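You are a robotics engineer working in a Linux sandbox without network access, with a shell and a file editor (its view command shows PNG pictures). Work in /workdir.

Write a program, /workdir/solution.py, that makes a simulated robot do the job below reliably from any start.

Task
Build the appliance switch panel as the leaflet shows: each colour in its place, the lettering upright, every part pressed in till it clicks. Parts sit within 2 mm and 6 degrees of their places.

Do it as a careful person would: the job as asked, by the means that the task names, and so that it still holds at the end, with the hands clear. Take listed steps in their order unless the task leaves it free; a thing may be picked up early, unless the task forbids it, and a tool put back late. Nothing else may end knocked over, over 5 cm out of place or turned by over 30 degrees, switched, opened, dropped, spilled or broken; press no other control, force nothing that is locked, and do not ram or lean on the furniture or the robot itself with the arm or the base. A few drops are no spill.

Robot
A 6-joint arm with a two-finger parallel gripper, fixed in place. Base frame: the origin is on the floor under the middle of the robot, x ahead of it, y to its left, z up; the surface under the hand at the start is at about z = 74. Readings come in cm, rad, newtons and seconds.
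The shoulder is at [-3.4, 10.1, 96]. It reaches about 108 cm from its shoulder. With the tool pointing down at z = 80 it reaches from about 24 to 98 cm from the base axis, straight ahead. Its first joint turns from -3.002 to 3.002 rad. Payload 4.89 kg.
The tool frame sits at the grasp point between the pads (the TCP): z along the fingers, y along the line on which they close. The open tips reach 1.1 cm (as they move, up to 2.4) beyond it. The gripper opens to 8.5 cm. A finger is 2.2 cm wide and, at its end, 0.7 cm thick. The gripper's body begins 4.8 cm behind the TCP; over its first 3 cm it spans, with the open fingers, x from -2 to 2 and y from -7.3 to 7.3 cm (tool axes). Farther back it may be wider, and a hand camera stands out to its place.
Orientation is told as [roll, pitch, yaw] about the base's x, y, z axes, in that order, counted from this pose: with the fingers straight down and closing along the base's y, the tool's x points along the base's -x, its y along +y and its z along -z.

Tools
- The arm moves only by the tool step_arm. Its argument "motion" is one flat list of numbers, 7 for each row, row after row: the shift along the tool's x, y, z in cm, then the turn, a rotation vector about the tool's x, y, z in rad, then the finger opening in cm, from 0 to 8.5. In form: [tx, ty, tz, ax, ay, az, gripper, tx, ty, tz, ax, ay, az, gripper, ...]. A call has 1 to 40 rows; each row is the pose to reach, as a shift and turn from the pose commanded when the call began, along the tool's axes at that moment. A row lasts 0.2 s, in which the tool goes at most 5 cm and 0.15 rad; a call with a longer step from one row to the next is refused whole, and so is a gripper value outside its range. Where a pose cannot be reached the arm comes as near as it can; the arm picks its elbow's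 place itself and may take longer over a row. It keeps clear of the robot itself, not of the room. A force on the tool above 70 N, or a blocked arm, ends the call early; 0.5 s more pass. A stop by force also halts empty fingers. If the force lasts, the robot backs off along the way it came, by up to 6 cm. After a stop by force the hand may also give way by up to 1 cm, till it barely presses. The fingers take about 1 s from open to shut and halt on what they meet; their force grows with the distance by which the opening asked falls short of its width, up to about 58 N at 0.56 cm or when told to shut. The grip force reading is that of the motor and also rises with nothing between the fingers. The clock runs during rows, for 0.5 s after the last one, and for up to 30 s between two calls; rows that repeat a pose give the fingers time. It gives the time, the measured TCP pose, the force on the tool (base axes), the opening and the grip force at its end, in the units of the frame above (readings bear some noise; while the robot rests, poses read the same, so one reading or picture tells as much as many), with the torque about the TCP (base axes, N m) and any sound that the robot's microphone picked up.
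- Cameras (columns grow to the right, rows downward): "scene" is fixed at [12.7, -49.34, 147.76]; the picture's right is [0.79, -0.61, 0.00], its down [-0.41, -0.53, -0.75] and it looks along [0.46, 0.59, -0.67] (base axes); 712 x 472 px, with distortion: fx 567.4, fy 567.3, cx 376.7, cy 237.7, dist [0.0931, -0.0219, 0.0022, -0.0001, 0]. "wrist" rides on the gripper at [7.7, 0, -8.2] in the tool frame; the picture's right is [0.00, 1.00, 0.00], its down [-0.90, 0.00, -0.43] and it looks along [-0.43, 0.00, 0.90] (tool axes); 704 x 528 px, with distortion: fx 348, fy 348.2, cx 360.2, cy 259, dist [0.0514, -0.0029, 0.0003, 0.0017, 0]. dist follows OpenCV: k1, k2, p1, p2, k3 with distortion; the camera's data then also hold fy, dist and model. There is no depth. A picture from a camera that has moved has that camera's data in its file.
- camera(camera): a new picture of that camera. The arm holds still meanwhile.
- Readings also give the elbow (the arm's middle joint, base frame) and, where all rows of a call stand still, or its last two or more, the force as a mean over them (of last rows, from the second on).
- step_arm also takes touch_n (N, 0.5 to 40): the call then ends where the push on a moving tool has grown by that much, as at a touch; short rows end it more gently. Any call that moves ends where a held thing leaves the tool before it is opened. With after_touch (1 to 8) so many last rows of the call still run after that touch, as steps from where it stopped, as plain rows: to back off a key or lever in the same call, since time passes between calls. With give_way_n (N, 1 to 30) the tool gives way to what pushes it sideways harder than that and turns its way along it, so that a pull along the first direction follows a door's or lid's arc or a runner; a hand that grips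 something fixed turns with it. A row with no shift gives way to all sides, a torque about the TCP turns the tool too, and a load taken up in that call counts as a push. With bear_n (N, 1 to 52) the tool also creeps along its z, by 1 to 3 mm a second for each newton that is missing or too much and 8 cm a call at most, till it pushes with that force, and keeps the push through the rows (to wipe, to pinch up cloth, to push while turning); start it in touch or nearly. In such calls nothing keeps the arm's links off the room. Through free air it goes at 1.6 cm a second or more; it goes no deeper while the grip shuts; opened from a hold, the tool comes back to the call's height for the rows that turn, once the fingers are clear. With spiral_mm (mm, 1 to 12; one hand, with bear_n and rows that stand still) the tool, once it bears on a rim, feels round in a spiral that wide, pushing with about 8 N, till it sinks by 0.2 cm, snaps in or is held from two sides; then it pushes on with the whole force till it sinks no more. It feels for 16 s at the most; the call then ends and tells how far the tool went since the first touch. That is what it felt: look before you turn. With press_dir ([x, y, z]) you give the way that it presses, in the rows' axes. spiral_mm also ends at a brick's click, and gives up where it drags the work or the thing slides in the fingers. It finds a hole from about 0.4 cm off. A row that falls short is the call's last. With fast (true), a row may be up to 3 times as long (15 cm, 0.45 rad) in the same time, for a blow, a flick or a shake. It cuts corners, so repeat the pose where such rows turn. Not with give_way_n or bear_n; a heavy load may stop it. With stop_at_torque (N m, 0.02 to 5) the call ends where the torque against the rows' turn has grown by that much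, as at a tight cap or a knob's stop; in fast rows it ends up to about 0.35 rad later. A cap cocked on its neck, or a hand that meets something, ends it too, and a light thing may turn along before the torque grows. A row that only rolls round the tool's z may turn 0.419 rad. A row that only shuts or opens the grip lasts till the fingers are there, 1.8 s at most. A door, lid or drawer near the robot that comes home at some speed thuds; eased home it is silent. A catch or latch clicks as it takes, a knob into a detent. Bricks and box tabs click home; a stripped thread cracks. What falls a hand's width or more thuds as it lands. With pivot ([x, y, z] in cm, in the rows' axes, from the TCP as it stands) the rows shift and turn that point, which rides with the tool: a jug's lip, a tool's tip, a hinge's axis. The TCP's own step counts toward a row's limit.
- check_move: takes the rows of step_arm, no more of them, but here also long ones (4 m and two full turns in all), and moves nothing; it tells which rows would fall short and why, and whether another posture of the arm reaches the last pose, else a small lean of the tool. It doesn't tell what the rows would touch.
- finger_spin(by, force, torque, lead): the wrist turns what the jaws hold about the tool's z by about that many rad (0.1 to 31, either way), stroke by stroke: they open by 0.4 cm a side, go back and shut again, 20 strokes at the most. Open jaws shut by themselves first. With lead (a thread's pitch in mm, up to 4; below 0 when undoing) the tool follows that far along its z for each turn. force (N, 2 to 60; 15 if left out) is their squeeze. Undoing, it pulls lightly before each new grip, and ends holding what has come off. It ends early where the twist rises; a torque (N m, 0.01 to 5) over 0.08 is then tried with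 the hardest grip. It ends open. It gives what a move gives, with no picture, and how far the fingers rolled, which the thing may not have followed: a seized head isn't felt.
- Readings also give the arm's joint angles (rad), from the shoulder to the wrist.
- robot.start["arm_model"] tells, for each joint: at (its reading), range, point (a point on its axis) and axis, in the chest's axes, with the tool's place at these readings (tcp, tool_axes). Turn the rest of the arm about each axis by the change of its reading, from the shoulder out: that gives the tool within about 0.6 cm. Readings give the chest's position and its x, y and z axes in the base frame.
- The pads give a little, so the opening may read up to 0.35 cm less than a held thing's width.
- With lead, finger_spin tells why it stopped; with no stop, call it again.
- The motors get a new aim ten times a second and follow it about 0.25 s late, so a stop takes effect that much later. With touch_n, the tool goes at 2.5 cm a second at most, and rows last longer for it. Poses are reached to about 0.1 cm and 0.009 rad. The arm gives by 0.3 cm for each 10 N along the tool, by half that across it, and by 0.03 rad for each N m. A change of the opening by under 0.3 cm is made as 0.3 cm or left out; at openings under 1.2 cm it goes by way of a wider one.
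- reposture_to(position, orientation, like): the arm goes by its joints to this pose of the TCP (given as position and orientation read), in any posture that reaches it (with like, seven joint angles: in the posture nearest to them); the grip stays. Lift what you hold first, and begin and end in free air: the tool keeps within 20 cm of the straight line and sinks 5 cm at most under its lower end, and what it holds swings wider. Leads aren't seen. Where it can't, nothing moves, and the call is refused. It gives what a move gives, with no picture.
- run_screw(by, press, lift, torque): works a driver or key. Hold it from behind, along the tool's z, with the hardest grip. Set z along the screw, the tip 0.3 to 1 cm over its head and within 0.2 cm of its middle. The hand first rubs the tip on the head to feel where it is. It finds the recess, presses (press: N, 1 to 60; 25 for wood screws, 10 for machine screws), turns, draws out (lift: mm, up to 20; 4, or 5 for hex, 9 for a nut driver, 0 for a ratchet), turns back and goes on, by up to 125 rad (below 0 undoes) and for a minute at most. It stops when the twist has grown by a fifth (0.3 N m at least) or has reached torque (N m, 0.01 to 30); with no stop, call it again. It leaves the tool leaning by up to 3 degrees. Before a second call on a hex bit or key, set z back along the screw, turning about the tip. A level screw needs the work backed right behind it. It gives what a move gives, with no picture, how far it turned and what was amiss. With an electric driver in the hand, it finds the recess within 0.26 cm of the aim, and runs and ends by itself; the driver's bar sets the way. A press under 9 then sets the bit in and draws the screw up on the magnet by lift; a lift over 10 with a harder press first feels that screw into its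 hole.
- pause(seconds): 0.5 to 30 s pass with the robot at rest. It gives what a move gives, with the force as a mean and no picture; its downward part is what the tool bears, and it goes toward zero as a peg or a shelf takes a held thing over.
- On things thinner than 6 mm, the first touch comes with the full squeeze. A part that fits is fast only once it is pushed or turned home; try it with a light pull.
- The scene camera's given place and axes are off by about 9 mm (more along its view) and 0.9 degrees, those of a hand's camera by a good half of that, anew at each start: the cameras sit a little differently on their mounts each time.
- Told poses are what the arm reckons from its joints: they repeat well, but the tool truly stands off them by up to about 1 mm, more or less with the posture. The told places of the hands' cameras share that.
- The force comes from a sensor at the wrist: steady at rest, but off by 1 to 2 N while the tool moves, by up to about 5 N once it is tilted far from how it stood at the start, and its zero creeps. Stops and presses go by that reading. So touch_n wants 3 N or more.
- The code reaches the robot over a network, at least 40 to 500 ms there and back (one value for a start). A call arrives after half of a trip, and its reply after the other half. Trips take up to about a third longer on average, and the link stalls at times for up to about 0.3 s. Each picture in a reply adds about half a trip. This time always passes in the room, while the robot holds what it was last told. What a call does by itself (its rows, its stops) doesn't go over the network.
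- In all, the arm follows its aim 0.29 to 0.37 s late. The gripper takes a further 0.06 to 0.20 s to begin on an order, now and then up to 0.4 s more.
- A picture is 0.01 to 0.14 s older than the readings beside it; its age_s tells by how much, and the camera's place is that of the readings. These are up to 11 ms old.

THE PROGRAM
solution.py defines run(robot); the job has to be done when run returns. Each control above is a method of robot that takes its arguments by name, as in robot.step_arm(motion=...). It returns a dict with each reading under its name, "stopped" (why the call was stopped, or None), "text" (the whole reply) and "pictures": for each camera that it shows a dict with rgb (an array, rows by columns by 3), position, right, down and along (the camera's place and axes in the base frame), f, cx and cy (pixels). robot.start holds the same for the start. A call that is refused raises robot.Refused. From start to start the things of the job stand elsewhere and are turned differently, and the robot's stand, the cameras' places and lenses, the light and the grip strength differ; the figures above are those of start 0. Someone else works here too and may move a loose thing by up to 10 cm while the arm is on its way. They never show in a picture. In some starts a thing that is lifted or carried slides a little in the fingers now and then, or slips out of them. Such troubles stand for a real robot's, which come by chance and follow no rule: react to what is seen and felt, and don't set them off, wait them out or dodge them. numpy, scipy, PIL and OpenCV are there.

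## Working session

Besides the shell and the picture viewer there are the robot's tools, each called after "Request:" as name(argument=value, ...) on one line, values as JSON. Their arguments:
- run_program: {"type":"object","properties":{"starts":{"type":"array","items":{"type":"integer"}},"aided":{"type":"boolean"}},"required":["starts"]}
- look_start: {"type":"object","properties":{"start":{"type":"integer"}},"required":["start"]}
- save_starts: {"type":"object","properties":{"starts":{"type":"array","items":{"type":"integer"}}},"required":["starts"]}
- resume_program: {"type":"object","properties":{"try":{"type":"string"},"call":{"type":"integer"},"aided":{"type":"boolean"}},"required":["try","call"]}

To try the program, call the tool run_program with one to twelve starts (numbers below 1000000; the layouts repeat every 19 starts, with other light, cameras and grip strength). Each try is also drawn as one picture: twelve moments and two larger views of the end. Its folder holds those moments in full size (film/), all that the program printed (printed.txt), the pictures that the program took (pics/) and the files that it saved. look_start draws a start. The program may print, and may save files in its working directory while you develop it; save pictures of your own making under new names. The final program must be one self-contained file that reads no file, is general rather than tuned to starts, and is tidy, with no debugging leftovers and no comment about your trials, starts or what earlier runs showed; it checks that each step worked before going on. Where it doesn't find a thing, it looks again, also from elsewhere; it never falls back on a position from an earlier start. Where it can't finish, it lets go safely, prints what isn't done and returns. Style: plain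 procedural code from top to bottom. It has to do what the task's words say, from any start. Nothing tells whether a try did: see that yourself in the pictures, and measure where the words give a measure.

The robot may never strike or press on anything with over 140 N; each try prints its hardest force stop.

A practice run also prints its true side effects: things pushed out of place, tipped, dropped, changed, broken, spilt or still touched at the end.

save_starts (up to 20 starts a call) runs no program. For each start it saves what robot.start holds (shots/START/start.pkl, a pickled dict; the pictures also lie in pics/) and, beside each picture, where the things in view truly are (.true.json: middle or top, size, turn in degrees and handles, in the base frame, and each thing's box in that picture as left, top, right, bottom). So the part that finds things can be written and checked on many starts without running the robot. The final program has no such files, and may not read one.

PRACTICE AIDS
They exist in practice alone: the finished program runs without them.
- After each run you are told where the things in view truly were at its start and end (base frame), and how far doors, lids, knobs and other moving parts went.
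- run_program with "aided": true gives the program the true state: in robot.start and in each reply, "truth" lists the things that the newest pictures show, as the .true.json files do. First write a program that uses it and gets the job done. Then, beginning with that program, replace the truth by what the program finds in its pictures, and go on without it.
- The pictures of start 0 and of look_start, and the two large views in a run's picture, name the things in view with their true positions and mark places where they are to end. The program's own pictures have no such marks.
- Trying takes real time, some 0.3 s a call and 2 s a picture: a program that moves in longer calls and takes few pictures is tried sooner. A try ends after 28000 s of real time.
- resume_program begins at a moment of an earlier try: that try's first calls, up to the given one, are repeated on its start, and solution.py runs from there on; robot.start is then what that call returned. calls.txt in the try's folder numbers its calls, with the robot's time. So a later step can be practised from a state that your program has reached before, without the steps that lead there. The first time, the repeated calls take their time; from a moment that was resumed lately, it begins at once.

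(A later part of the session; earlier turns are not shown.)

View /workdir/runs/028_start9/film.png

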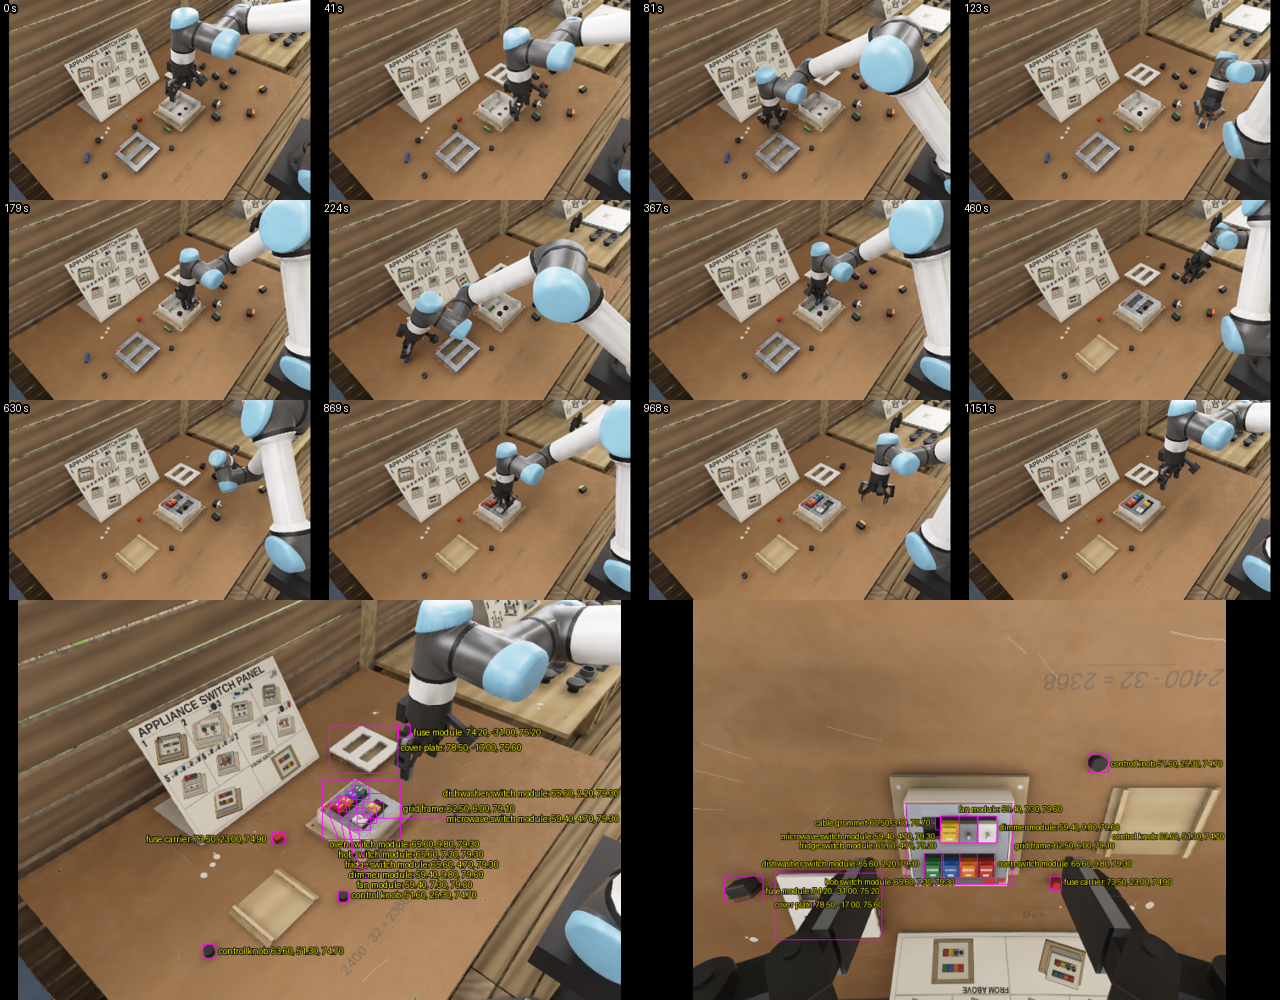

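View /workdir/runs/028_start16/film.png

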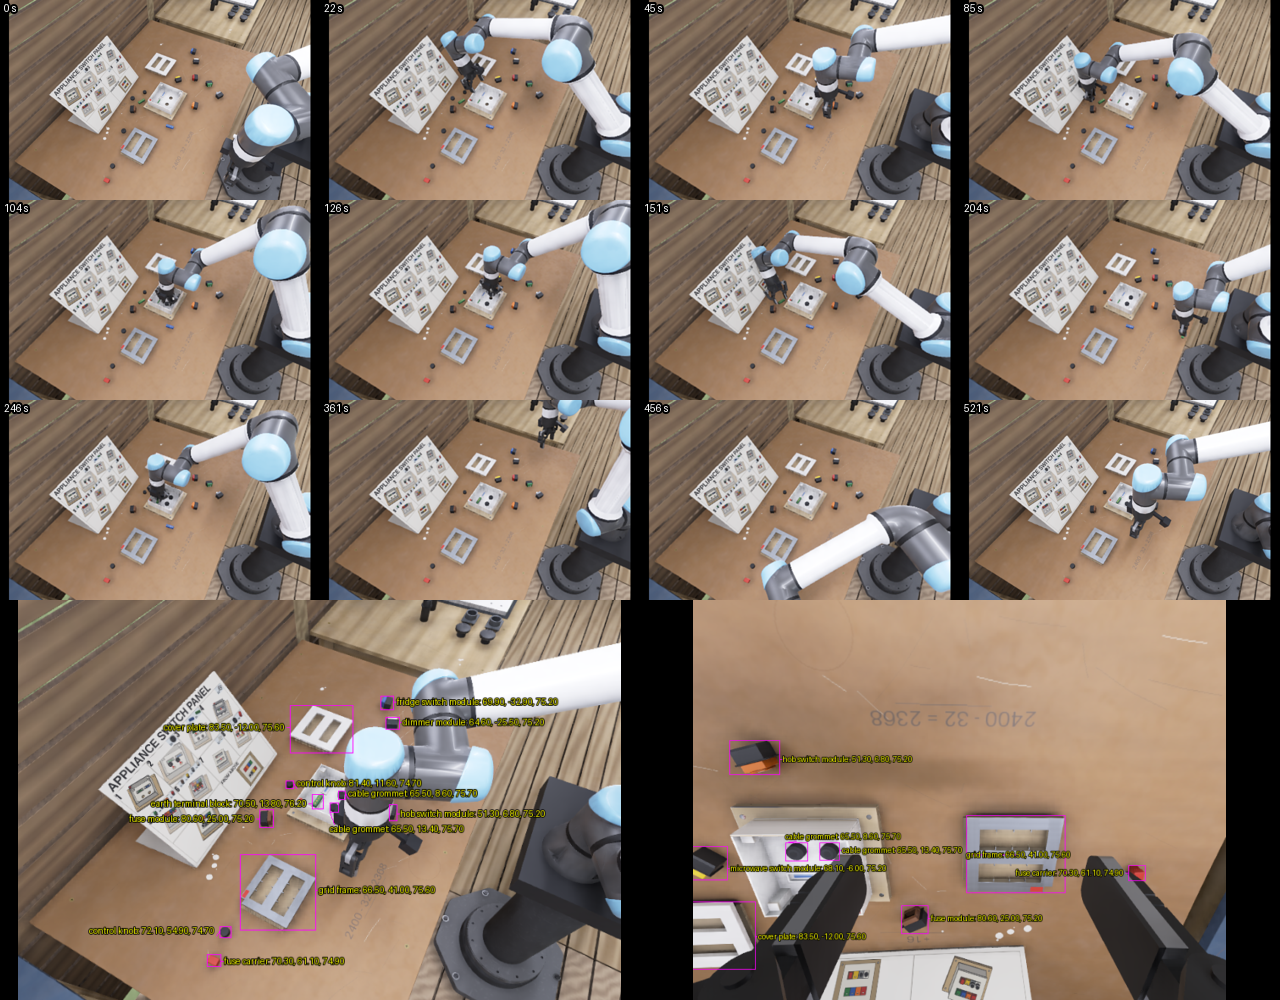

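```bash
cd /workdir && ls src dev && wc -l src/*.py && cat src/a_*.py src/b_*.py
```

```text
dev:
base.py
build.sh
cal.pkl
chaos.py
chaos1.py
chaos2.py
chaos3.py
chaos4.py
chaosbuild.sh
collect.py
dl.py
drops.py
e1.py
e2.py
e3.py
env.py
g1.py
g2.py
g3.py
g4.py
geo.py
he.pkl
hook.py
leaf.pkl
log.sh
mk_leaf.py
mont.py
plan.py
refit.py
replay.py
resume.py
t1.py
t10.py
t11.py
t12.py
t13.py
t14.py
t15.py
t16.py
t2.py
t3.py
t4.py
t5.py
t6.py
t7.py
t8.py
t9.py
tri.py
vis.py

src:
a_math.py
b_models.py
c_arm.py
d_camera.py
e_find.py
f_clear.py
g_look.py
h_handle.py
i_seat.py
   93 src/a_math.py
  155 src/b_models.py
  113 src/c_arm.py
  232 src/d_camera.py
  337 src/e_find.py
   95 src/f_clear.py
  300 src/g_look.py
  278 src/h_handle.py
  196 src/i_seat.py
 1799 total
"""Builds the appliance switch panel in the leaflet's order.

The hand camera maps the table by matching models of the parts to colours and edges. Each part is looked at
again from close by, set upright if need be, lined up with the panel in one picture, and pushed in till the
microphone hears it click. A part that has been moved or has slipped is searched for and taken up again.
"""
from contextlib import suppress
from operator import itemgetter

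import cv2
import numpy as np
from scipy.optimize import least_squares
from scipy.spatial import ConvexHull
from scipy.spatial.transform import Rotation

# Lengths are in cm, angles in rad, forces in N. A pose is a 4x4 matrix.
X, Y, Z = np.eye(3)
DOWN = np.diag([-1.0, 1.0, -1.0])
DEG = np.pi / 180
TABLE = 74.0
TRIES = 8

state = {}  # what is known of the robot and of the things on the table
first = itemgetter(0)


class Stuck(Exception):
    """A step that cannot be carried out."""


# What ends a try: a step that is stuck, or a picture from which no pose can be worked out.
TROUBLE = Stuck, ValueError, cv2.error


# ---------------------------------------------------------------- geometry

def rot(vector):
    return cv2.Rodrigues(np.array(vector, float))[0]


def rotvec(R):
    return Rotation.from_matrix(R).as_rotvec()


def pose(p=(0, 0, 0), R=np.eye(3)):
    T = np.eye(4)
    T[:3, :3], T[:3, 3] = R, p
    return T


def inv(T):
    return pose(-T[:3, :3].T @ T[:3, 3], T[:3, :3].T)


def apply(T, points):
    return np.asarray(points) @ T[:3, :3].T + T[:3, 3]


def shifted(T, by):
    return pose(T[:3, 3] + by, T[:3, :3])


def spun(T, angle):
    """T turned about its own z."""
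    return T @ pose(R=rot(Z * angle))


def nudged(T, v):
    """T moved by v[:3] and turned about its own origin by v[3:], in base axes."""
    return pose(T[:3, 3] + v[:3], rot(v[3:]) @ T[:3, :3])


def difference(A, B):
    """The nudge that takes pose B to pose A."""
    return np.r_[A[:3, 3] - B[:3, 3], rotvec(A[:3, :3] @ B[:3, :3].T)]


def norm(v):
    return np.linalg.norm(v, axis=-1)


def unit(v):
    return v / np.maximum(norm(v), 1e-12)[..., None]


def wrap(angle):
    return (angle + np.pi) % (2 * np.pi) - np.pi


def lattice(*axes):
    return np.stack(np.meshgrid(*axes, indexing="ij"), -1).reshape(-1, len(axes)).astype(float)


# ---------------------------------------------------------------- the kit

def solid(colour, *levels, at=(0, 0)):
    """A convex solid, built up from levels (z, half length, half width) or (z, radius)."""
    circle = np.array([[np.cos(a), np.sin(a)] for a in np.arange(24) * 15 * DEG])
    square = np.array([[1, 1], [-1, 1], [-1, -1], [1, -1]])
    outline = square if len(levels[0]) == 3 else circle
    V = np.array([np.c_[outline * half + at, np.full(len(outline), z)] for z, *half in levels], float)
    W = np.roll(V, -1, 1)
    sides = unit(np.cross((W - V)[:-1], V[1:] - V[:-1]))
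    lid = np.tile(Z, (1, len(outline), 1))
    faces = np.concatenate([-lid, sides, lid])
    rings = np.stack([V, W, faces[:-1], faces[1:]], 2).reshape(-1, 4, 3)
    ribs = np.stack([V[:-1], V[1:], sides, np.roll(sides, 1, 1)], 2).reshape(-1, 4, 3)
    planes = np.c_[sides.reshape(-1, 3), (sides * V[:-1]).sum(-1).ravel()]
    return {
        "colour": colour,
        "round": outline is circle,
        "corners": V.reshape(-1, 3),
        "edges": np.concatenate([rings, ribs]),
        "planes": np.vstack([planes, [0, 0, -1, -levels[0][0]], [0, 0, 1, levels[-1][0]]]),
    }


def brick(colour, x0, x1, y0, y1, z0, z1):
    half = abs(x1 - x0) / 2, abs(y1 - y0) / 2
    return solid(colour, (z0, *half), (z1, *half), at=((x0 + x1) / 2, (y0 + y1) / 2))


def contains(body, points, margin=0.0):
    return (points @ body["planes"][:, :3].T - body["planes"][:, 3] < margin).all(-1)


def shape(solids, gap=0.25):
    """Solids with samples (point, direction, both face normals) of the edges that can show."""
    samples = []
    for body in solids:
        rows = []
        for a, b, n1, n2 in body["edges"]:
            count = max(1, int(norm(b - a) / gap))
            rows += [(a + (b - a) * (i + 0.5) / count, unit(b - a), n1, n2) for i in range(count)]
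        rows = np.array(rows)
        aside = 0.03 * unit(rows[:, 2] - rows[:, 3])
        for other in solids:
            if other["colour"] == body["colour"]:
                keep = ~contains(other, rows[:, 0] + aside, -1e-3) & ~contains(other, rows[:, 0] - aside, -1e-3)
                rows, aside = rows[keep], aside[keep]
        samples.append(rows)
    return {"solids": solids, "samples": np.concatenate(samples),
            "corners": np.concatenate([body["corners"] for body in solids])}


def box_shape():
    solids = [brick("wood", -9, 9, -10, 10, 0, 1.2), brick("pale", -7.03, 7.03, -7.03, 7.03, 1.2, 1.5),
              brick("red", 5.84, 7.03, 5.84, 7.03, 4.7, 5.5)]
    for s, mark in ((1, "green"), (-1, "blue")):
        solids += [brick("pale", s * 7.03, s * 7.3, -7.3, 7.3, 1.2, 5.5),
                   brick("pale", -7.03, 7.03, s * 7.03, s * 7.3, 1.2, 5.5),
                   solid("hole", (1.48, 1.02), (1.505, 1.02), at=(-2, s * 2.4)),
                   solid(mark, (1.48, 0.34, 1.5), (1.52, 0.34, 1.5), at=(3, s * 2.8))]
        for t in (1, -1):
            solids += [brick("pale", s * 5.46, s * 7.03, t * 5.46, t * 7.03, 1.5, 4.7),
                       solid("pale", (1.5, 0.12, 2.08), (1.88, 0.12, 2.08), at=(3 + t * 0.8, s * 2.8)),
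                       solid("pale", (1.5, 0.92, 0.12), (1.88, 0.92, 0.12), at=(3, s * 2.8 + t * 2.2))]
    return shape(solids, 0.5)


def plate_solids(colour, half, bar, rail, end, thick, notch=0.0):
    """A square plate with two windows, one on each side of its middle bar."""
    return [brick(colour, -bar, bar, -end, end, 0, thick),
            brick(colour, -half, -rail, -end, end, 0, thick),
            brick(colour, rail, half, -end, end, 0, thick),
            brick(colour, -half, half, -half, -end, 0, thick),
            brick(colour, -half, 0, end, half, 0, thick),
            brick(colour, 0, half, end, half - notch, 0, thick),
            brick(colour, 0, half - notch, end, half, 0, thick)]


def module_shape(colour, top):
    """The lamp's end is +x, and z counts from the underside of the flange."""
    solids = [solid("dark", (-2.0, 1.65, 1.0), (-1.67, 1.8, 1.15), (0, 1.8, 1.15)),
              solid("dark", (0, 2.1, 1.21), (0.17, 2.1, 1.21)),
              solid(colour, (0.17, 1.5, 1.2), (1.15, 1.5, 1.2))]
    tops = {"rocker": solid(colour, (1.15, 1.11, 0.9), (1.4, 1.11, 0.9)),
            "spindle": solid("pale", (1.15, 0.3), (2.08, 0.3)),
            "pocket": solid("hole", (1.13, 1.1, 0.65), (1.155, 1.1, 0.65))}
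    return shape(solids + [tops[top]])


def block_shape(colour):
    screws = [solid("yellow", (1.38, 0.25), (1.405, 0.25), at=(0, y)) for y in (-1.35, -0.45, 0.45, 1.35)]
    return shape([solid(colour, (0, 0.5, 1.9), (0.25, 0.6, 2.0), (1.4, 0.6, 2.0)), *screws], 0.12)


BOX = box_shape()
BOX_FLOOR = shape([body for body in BOX["solids"] if body["colour"] in ("hole", "green", "blue")])
LEAFLET_FOOT = shape([brick("pale", 0, 3, -21, 21, 0, 0.1), brick("table", -3, 0, -24, 24, 0, 0.1),
                      brick("table", 0, 3, 21, 24, 0, 0.1), brick("table", 0, 3, -24, -21, 0, 0.1)], 2)
SHAPES = {
    "box": BOX,
    "stand": shape([brick("wood", -6.3, 6.3, -8.2, 8.2, 0, 1.0)], 2),
    "leaflet": shape([brick("pale", 0.55 * z, 20, -22.3, 22.3, z, z + 2) for z in range(0, 28, 2)], 9),
    "grommet": shape([solid("dark", (0, 0.78), (0.4, 0.98), (0.81, 1.0)),
                      solid("dark", (0.81, 1.25), (1.72, 1.25), (2.03, 0.9))], 0.12),
    "earth block": block_shape("green"),
    "neutral block": block_shape("blue"),
    "frame": shape(plate_solids("pale", 6.95, 1.26, 4.95, 5.01, 0.8, notch=1.23)
                   + [brick("red", 5.8, 6.8, 3.57, 5.6, 0.78, 0.81)], 0.5),
    "oven": module_shape("red", "rocker"),
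    "hob": module_shape("orange", "rocker"),
    "fridge": module_shape("blue", "rocker"),
    "dishwasher": module_shape("green", "rocker"),
    "dimmer": module_shape("pale", "spindle"),
    "fan": module_shape("pale", "spindle"),
    "microwave": module_shape("yellow", "rocker"),
    "fuse": module_shape("brown", "pocket"),
    "cover": shape(plate_solids("pale", 7.5, 1.53, 4.69, 5.14, 0.8), 0.5),
    "knob": shape([solid("dark", (0, 1.05), (1.32, 1.05), (1.4, 0.9))], 0.12),
    "carrier": shape([solid("red", (0, 0.93, 0.45), (0.31, 1.06, 0.6), (1.15, 1.06, 0.6)),
                      solid("red", (1.15, 1.2, 0.8), (1.33, 1.2, 0.8), (1.88, 1.115, 0.73))], 0.12),
}
PLATES = ("frame", "cover")
MODULES = ("oven", "hob", "fridge", "dishwasher", "dimmer", "fan", "microwave", "fuse")
ROCKERS = ("oven", "hob", "fridge", "dishwasher", "microwave")
ROUND = ("grommet", "knob")
SMALL = MODULES + ROUND + ("earth block", "neutral block", "carrier")

# The leaflet's steps: each part with its place in the box's frame.
STEPS = [
    ("grommet", (-2, 2.4, 0.7)), ("grommet", (-2, -2.4, 0.7)),
    ("earth block", (3, 2.8, 1.5)), ("neutral block", (3, -2.8, 1.5)),
    ("frame", (0, 0, 4.7)),
    *[(name, (3.12 if i < 4 else -3.1, 3.8 - 2.533 * (i % 4), 5.5)) for i, name in enumerate(MODULES)],
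    ("cover", (0, 0, 5.67)),
    ("knob", (-3.1, 3.8, 6.76)), ("knob", (-3.1, 1.27, 6.76)),
    ("carrier", (-3.1, -3.8, 5.65)),
]

# How a part is held for fitting, across its x: the width there and the point between the fingertips.
# Then heights over its place: where it is lined up, where it would meet the rim of its seat, and
# below which it is inside that seat.
FITTING = {
    "grommet": {"width": 2.5, "tips": (0, 0, 1.05), "hover": 3.0, "rim": 0.8, "inside": 0.55},
    "earth block": {"width": 1.2, "tips": (0, 0, 0.62), "hover": 2.5, "rim": 0.4, "inside": 0.26},
    "neutral block": {"width": 1.2, "tips": (0, 0, 0.62), "hover": 2.5, "rim": 0.4, "inside": 0.26},
    "frame": {"width": 3.52, "tips": (0, 0, 0.17), "hover": 2.2, "rim": 0.8, "inside": 0.36},
    **dict.fromkeys(MODULES, {"width": 3.0, "tips": (0, 0, 0.35), "hover": 4.8, "rim": 2.0, "inside": 1.78}),
    "cover": {"width": 3.06, "tips": (0, -0.4, 0.3), "hover": 2.9, "rim": 1.0, "inside": 0.33},
    "knob": {"width": 2.1, "tips": (0, 0, 0.5), "hover": 2.2, "rim": 0.85, "inside": 0.55},
    "carrier": {"width": 2.38, "tips": (0, 0, 1.2), "hover": 3.2, "rim": 1.0, "inside": 0.9},
}
# Where along its middle bar a plate can be held; on the cover, the fingers have to miss the spindles.
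ASIDES = {"frame": [0, -1.5, 1.5, -3, 3], "cover": [0, -1.5, -3]}
```

```bash
cd /workdir && cat src/c_*.py src/d_*.py
```

```text
# ---------------------------------------------------------------- the arm

def read_arm_model(start):
    model = start["arm_model"]
    chest = pose(start["chest position"], np.array(start["chest axes"]).T)
    used = [i for i, axis in enumerate(model["axis"]) if any(axis)]
    state["arm"] = {
        "at": np.array(model["at"])[used],
        "range": np.array(model["range"])[used],
        "points": apply(chest, np.array(model["point"])[used]),
        "axes": unit(np.array(model["axis"])[used] @ chest[:3, :3].T),
        "tool": reported_pose(start),
    }


def forward(q):
    """The tool's pose, and each joint's point and axis, at joint angles q."""
    arm, T, points, axes = state["arm"], np.eye(4), [], []
    for turn, point, axis in zip(q - arm["at"], arm["points"], arm["axes"]):
        points.append(T[:3, :3] @ point + T[:3, 3])
        axes.append(T[:3, :3] @ axis)
        R = rot(axis * turn)
        T = T @ pose(point - R @ point, R)
    return T @ arm["tool"], np.array(points), np.array(axes)


def bearing(p):
    offset = p - state["arm"]["points"][0]
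    return np.arctan2(offset[1], offset[0])


def lean_and_yaw(T):
    """The tool's lean (a level rotation vector) and its yaw, unwrapped about the wrist's middle."""
    axis = np.cross(-Z, T[:3, 2])
    lean = unit(axis) * np.arctan2(norm(axis), -T[2, 2])
    R = rot(-lean) @ T[:3, :3] @ DOWN
    usual = bearing(T[:3, 3]) - 0.25
    return np.r_[lean[:2], usual + wrap(np.arctan2(R[1, 0], R[0, 0]) - usual)]


def joints_for(T):
    """Joint angles for a tool pose in the present posture, or None if out of easy reach."""
    arm = state["arm"]
    q = arm["at"].copy()
    q[0] += bearing(T[:3, 3]) - bearing(arm["tool"][:3, 3])
    q[5] += q[0] - arm["at"][0] - lean_and_yaw(T)[2] + lean_and_yaw(arm["tool"])[2]
    for _ in range(25):
        now, points, axes = forward(q)
        error = difference(T, now)
        if norm(error[:3]) < 0.05 and norm(error[3:]) < 0.002:
            low, high = arm["range"].T
            free = (q > low + 0.08).all() and (q < high - 0.08).all() and q[2] > 0.25 and np.sin(q[4]) > 0.35
            off_body = norm((points[4] - points[0])[:2]) > 23.2
            return q if free and off_body else None
        J = np.c_[np.cross(axes, now[:3, 3] - points), 30 * axes].T
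        step = np.linalg.solve(J.T @ J + 0.5 * np.eye(6), J.T @ (error * [1, 1, 1, 30, 30, 30]))
        q = q + step / max(1, np.abs(step).max() / 0.4)
    return None


def reported_pose(reply):
    return pose(reply["position"], Rotation.from_euler("xyz", reply["orientation"]).as_matrix() @ DOWN)


def between(A, B, step, turn=0.13):
    """Evenly spaced poses from A (left out) to B."""
    a, b = lean_and_yaw(A), lean_and_yaw(B)
    way = B[:3, 3] - A[:3, 3]
    count = max(1, int(np.ceil(max(norm(way) / step, norm(b - a) / turn))))
    poses = []
    for share in np.arange(1, count + 1) / count:
        c = a + (b - a) * share
        poses.append(pose(A[:3, 3] + way * share, rot([c[0], c[1], 0]) @ rot(Z * c[2]) @ DOWN))
    return poses


def move(*targets, opening=None, step=4.0, **options):
    """Takes the tool through the target poses; returns False if it was stopped on the way."""
    if opening is not None:
        state["opening"] = float(np.clip(opening, 0, 8.5))
    rows = []
    for target in targets:
        rows += between(rows[-1] if rows else state["aim"], target, step)
    for index in range(0, len(rows), 40):
        part, origin = rows[index:index + 40], state["aim"]
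        motion = []
        for row in part:
            local = inv(origin) @ row
            motion += [*local[:3, 3], *rotvec(local[:3, :3]), state["opening"]]
        try:
            reply = state["robot"].step_arm(motion=[float(v) for v in motion], **options)
        except state["robot"].Refused as refusal:
            raise Stuck(f"a move was refused ({refusal})") from refusal
        state.update(reply=reply, tool=reported_pose(reply), aim=part[-1])
        heard = str(reply.get("heard", ""))
        state["clicked"] |= "snap" in heard or "click" in heard
        state["latched"] += heard.count("snap") - heard.count("pop")
        if reply["stopped"] or "bear_n" in options:
            state["aim"] = state["tool"]
            return not reply["stopped"]
        if "out of reach" in reply["text"] and norm(difference(state["aim"], state["tool"]) * [1, 1, 1, 9, 9, 9]) > 0.5:
            state["aim"] = state["tool"]
            raise Stuck("the arm does not reach there")
    return True


def true_up():
    """Goes on from the measured pose if that has drifted from the aim by more than the joints' play."""
    drift = difference(state["aim"], state["tool"])
    if norm(drift[:3]) > 0.1 or norm(drift[3:]) > 0.012:
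        state["aim"] = state["tool"]


# ---------------------------------------------------------------- the hand camera

def finger_reach(opening):
    """How far the fingertips stand beyond the TCP."""
    return np.sqrt(33.06 - (opening / 2 - 0.55) ** 2) - 3.3


def finger_outlines(opening):
    """Corners of convex pieces that hold the fingers and their links, in the tool frame."""
    inner, tip = opening / 2, finger_reach(opening)
    pieces = []
    for side in (1, -1):
        pad = lattice([-1.12, 1.12], [inner, inner + 0.8], [tip - 3.9, tip])
        back = lattice([-0.85, 0.85], [inner + 0.7, inner + 1.5], [tip - 4.5, tip - 0.2])
        link = np.vstack([lattice([-1.5, 1.5], [inner, inner + 2.2], [tip - 3.7]),
                          lattice([-1.9, 1.9], [inner - 0.3, inner + 3.3], [tip - 4.8]),
                          lattice([-2, 2], [0.5, 7.4], [-6.5])])
        pieces += [piece * [1, side, 1] for piece in (pad, back, link)]
    return pieces + [lattice([-2, 2], [-4, 4], [-7, -4.8])]


def camera_pose(view, skew):
    return view["told"] @ pose(skew[:3], rot(skew[3:]))


def project(view, points):
    """Pixels of points that are given in the camera's frame."""
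    depth = np.maximum(points[..., 2], 0.5)
    x, y = points[..., 0] / depth, points[..., 1] / depth
    k1, k2, p1, p2, k3 = view["dist"]
    r = np.minimum(x * x + y * y, 4)
    s = 1 + r * (k1 + r * (k2 + r * k3))
    return np.stack([view["cx"] + view["f"] * (x * s + 2 * p1 * x * y + p2 * (r + 2 * x * x)),
                     view["cy"] + view["fy"] * (y * s + p1 * (r + 2 * y * y) + 2 * p2 * x * y)], -1)


def pixels(view, points):
    return project(view, apply(inv(view["eye"]), points))


def on_level(view, uv, height):
    """Where the rays of these pixels meet a level plane."""
    K = np.array([[view["f"], 0, view["cx"]], [0, view["fy"], view["cy"]], [0, 0, 1]])
    flat = cv2.undistortPoints(np.array(uv, float).reshape(-1, 1, 2), K, np.array(view["dist"]))[:, 0]
    eye = view["eye"]
    rays = np.c_[flat, np.ones(len(flat))] @ eye[:3, :3].T
    return eye[:3, 3] + rays * ((height - eye[2, 3]) / np.minimum(rays[:, 2], -1e-3))[:, None]


def paint(canvas, uv, value=1):
    hull = cv2.convexHull(np.round(np.clip(uv, -2000, 2000) * 16).astype(np.int32))
    cv2.fillConvexPoly(canvas, hull, value, cv2.LINE_8, 4)


def block_out(view, pieces, margin=3):
    """The same view, with the convex pieces given by their corners left out of account."""
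    mask = np.zeros(view["free"].shape, np.uint8)
    eye = inv(view["eye"])
    for corners in pieces:
        local = apply(eye, corners)
        if local[:, 2].max() > 1:
            paint(mask, project(view, local))
    mask = cv2.dilate(mask, np.ones((2 * margin + 1,) * 2, np.uint8))
    return {**view, "free": view["free"] & (mask == 0)}


def make_view(picture, opening):
    view = dict(picture)
    view["told"] = pose(picture["position"], np.c_[picture["right"], picture["down"], picture["along"]])
    view["tool"] = view["told"] @ inv(state["mount"])
    view["eye"] = camera_pose(view, state["skew"])
    view["image"] = cv2.GaussianBlur(np.asarray(picture["rgb"], np.float32), (0, 0), 0.8)
    view["free"] = np.ones(view["image"].shape[:2], bool)
    margin = 3 if state["skew"].any() else 20
    return block_out(view, [apply(view["tool"], piece) for piece in finger_outlines(opening)], margin)


def sample(image, uv):
    grid = uv.reshape(len(uv), -1, 2).astype(np.float32)
    values = cv2.remap(image, grid, None, cv2.INTER_LINEAR, borderMode=cv2.BORDER_REPLICATE)
    return values.reshape(*uv.shape[:-1], *image.shape[2:])


def in_picture(view, uv, border=5):
    height, width = view["free"].shape
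    seen = (uv > border).all(-1) & (uv < [width - 1 - border, height - 1 - border]).all(-1)
    column, row = np.round(uv[seen]).astype(int).T
    seen[seen] = view["free"][row, column]
    return seen


# ---------------------------------------------------------------- fitting shapes to edges

def hidden(solids, points, eye):
    """Which points a solid hides from the eye."""
    out = np.zeros(len(points), bool)
    for body in solids:
        normals, offsets = body["planes"][:, :3], body["planes"][:, 3]
        rate = (eye - points) @ normals.T + 1e-9
        t = (offsets - 0.015 - points @ normals.T) / rate
        out |= np.where(rate < 0, t, 0).max(1) < np.where(rate > 0, t, 1).min(1)
    return out


def visible_edges(view, model, M):
    """Edge samples in sight, with pixels and normals; M takes the model into the camera's frame."""
    E, eye = model["samples"], inv(M)[:3, 3]
    a, b = (E[:, 2:] * (eye - E[:, :1])).sum(-1).T
    E = E[(a * b < 0) | ((a > 0) & ((E[:, 2] * E[:, 3]).sum(1) < 0.85))]
    E = E[in_picture(view, project(view, apply(M, E[:, 0])))]
    E = E[~hidden(model["solids"], E[:, 0], eye)]
    uv = project(view, apply(M, E[:, 0]))
    along = unit(project(view, apply(M, E[:, 0] + 0.01 * E[:, 1])) - uv)
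    return E, uv, along[:, ::-1] * [-1, 1]


def find_edges(view, uv, normals, reach):
    """The offset to the likeliest edge along each normal, and a weight for it."""
    if not len(uv):
        return np.zeros(0), np.zeros(0)
    steps = np.arange(-2 * reach - 1.5, 2 * reach + 1.6, 0.5)
    line = uv[:, None] + steps[:, None] * normals[:, None]
    along = (normals[:, ::-1] * [1, -1])[:, None]
    profile = sum(sample(view["image"], line + k * along) for k in (-1, 0, 1)) / 3
    slope = norm(profile[:, 2:] - profile[:, :-2])
    a, b, c, steps = slope[:, :-2], slope[:, 1:-1], slope[:, 2:], steps[2:-2]
    merit = np.where((b >= a) & (b > c), np.sqrt(b) * np.exp(-0.5 * (steps / reach) ** 2), 0)
    best = np.arange(len(uv)), merit.argmax(1)
    offsets = steps[best[1]] + 0.25 * (a - c)[best] / np.minimum((a - 2 * b + c)[best], -1e-6)
    return offsets, np.where(merit[best] > 0, np.clip((b[best] - 2) / 12, 0, 1), 0)


def best_shift(view, model, T, span, depths=(0,)):
    """T moved by up to span cm across the line of sight, and by one of the depths along it,
    to where its edges match best."""
    eye = view["eye"]
    best = 0, T
    for depth in depths:
        trial = shifted(T, depth * unit(T[:3, 3] - eye[:3, 3]))
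        edges, uv, normals = visible_edges(view, model, inv(eye) @ trial)
        if len(uv) < 10:
            continue
        scale = view["f"] / apply(inv(eye) @ trial, edges[:, 0])[:, 2].mean()
        steps = np.arange(-np.ceil(span * scale), np.ceil(span * scale) + 1)
        shifts = lattice(steps, steps)
        thin = slice(None, None, 1 + len(uv) // 200)
        at, across = uv[thin, None] + shifts, normals[thin, None]
        slope = norm(sample(view["image"], at + across) - sample(view["image"], at - across))
        merit = np.sqrt(np.minimum(slope, 60)).mean(0)
        if merit.max() > best[0]:
            best = merit.max(), shifted(trial, eye[:3, :2] @ shifts[merit.argmax()] / scale)
    return best[1]


def fit(pairs, poses, spread, reaches):
    """Adjusts a vector v so that, for each (view, model) of pairs, the model at poses(v) in the
    camera's frame lies on the view's edges. spread is the expected size of v's entries.
    Returns v and the share of edge points that were matched."""
    spread = np.array(spread, float)
    v = np.zeros(len(spread))
    for reach in reaches:
        found = []
        for (view, model), M in zip(pairs, poses(v)):
            edges, uv, normals = visible_edges(view, model, M)
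            offsets, weights = find_edges(view, uv, normals, reach)
            found.append((view, edges[:, 0], uv + offsets[:, None] * normals, normals, weights))
        weights = np.concatenate([row[4] for row in found])
        if weights.sum() < 8:
            return v, 0.0

        def misses(v):
            return np.concatenate([((project(view, apply(M, points)) - goal) * normals).sum(1)
                                   for (view, points, goal, normals, _), M in zip(found, poses(v))])

        miss = misses(v)
        J = np.stack([misses(v + step) - miss for step in np.diag(spread) * 0.01], 1) / 0.01
        u = np.zeros(len(v))
        for _ in range(4):
            w = weights / (1 + ((miss + J @ u) / (0.4 * reach)) ** 2)
            u = -np.linalg.solve(J.T * w @ J + 4 * np.eye(len(v)), J.T * w @ miss + 4 * v / spread)
        v = v + u * spread
    return v, float(np.mean((np.abs(miss + J @ u) < 1) & (weights > 0.15)))


def fit_pose(views, model, T, spread, reaches=(3, 2, 1.5, 1, 1)):
    """The model's pose near T that matches the views' edges, and how well it does."""
    eyes = [inv(view["eye"]) for view in views]
    v, match = fit([(view, model) for view in views], lambda v: [eye @ nudged(T, v) for eye in eyes],
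                   spread, reaches)
    return nudged(T, v), match


def fit_in_hand(view, model, T, spread):
    """The same for a pose in the tool frame."""
    tool = inv(view["eye"]) @ view["tool"]
    v, match = fit([(view, model)], lambda v: [tool @ nudged(T, v)], spread, (4, 3, 2, 1.5, 1, 1))
    return nudged(T, v), match


def as_seen(view, model, T):
    """A model of just those edges that show clearly, each moved to where the view has it."""
    M = inv(view["eye"]) @ T
    edges, uv, normals = visible_edges(view, model, M)
    offsets, weights = find_edges(view, uv, normals, 2)
    depths = apply(M, edges[:, 0])[:, 2]
    edges[:, 0] += (normals * (offsets * depths / view["f"])[:, None]) @ M[:2, :3]
    return {"solids": [], "samples": edges[weights > 0.25]}


def calibrate(views, box):
    """Finds the camera's offset on its mount and the box's pose; returns the pose and its match."""
    spread = np.array([0.6, 0.6, 0.8, 0.01, 0.01, 0.01, 1, 1, 0.03, 0.0003, 0.0003, 0.03])

    def poses(v):
        return [inv(camera_pose(view, state["skew"] + v[:6])) @ nudged(box, v[6:]) for view in views]

    for model, span in ((BOX_FLOOR, 2.7), (BOX_FLOOR, 0.8), (BOX, 0.4)):
        views = [{**view, "eye": camera_pose(view, state["skew"])} for view in views]
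        depths = np.linspace(-span, span, 7)
        seen = [inv(view["eye"]) @ best_shift(view, model, box, span, depths) for view in views]

        def misses(v):
            rows = [(M - S)[:3, 3] / [0.05, 0.05, 0.2] for M, S in zip(poses(v), seen)]
            return np.r_[np.ravel(rows), v / spread]

        v = least_squares(misses, np.zeros(12), x_scale=spread, loss="soft_l1").x
        state["skew"], box = state["skew"] + v[:6], nudged(box, v[6:])
    v, match = fit([(view, BOX) for view in views], poses, spread, (4, 3, 2, 2, 1.5, 1, 1, 1))
    state["skew"] = state["skew"] + v[:6]
    return nudged(box, v[6:]), match
```

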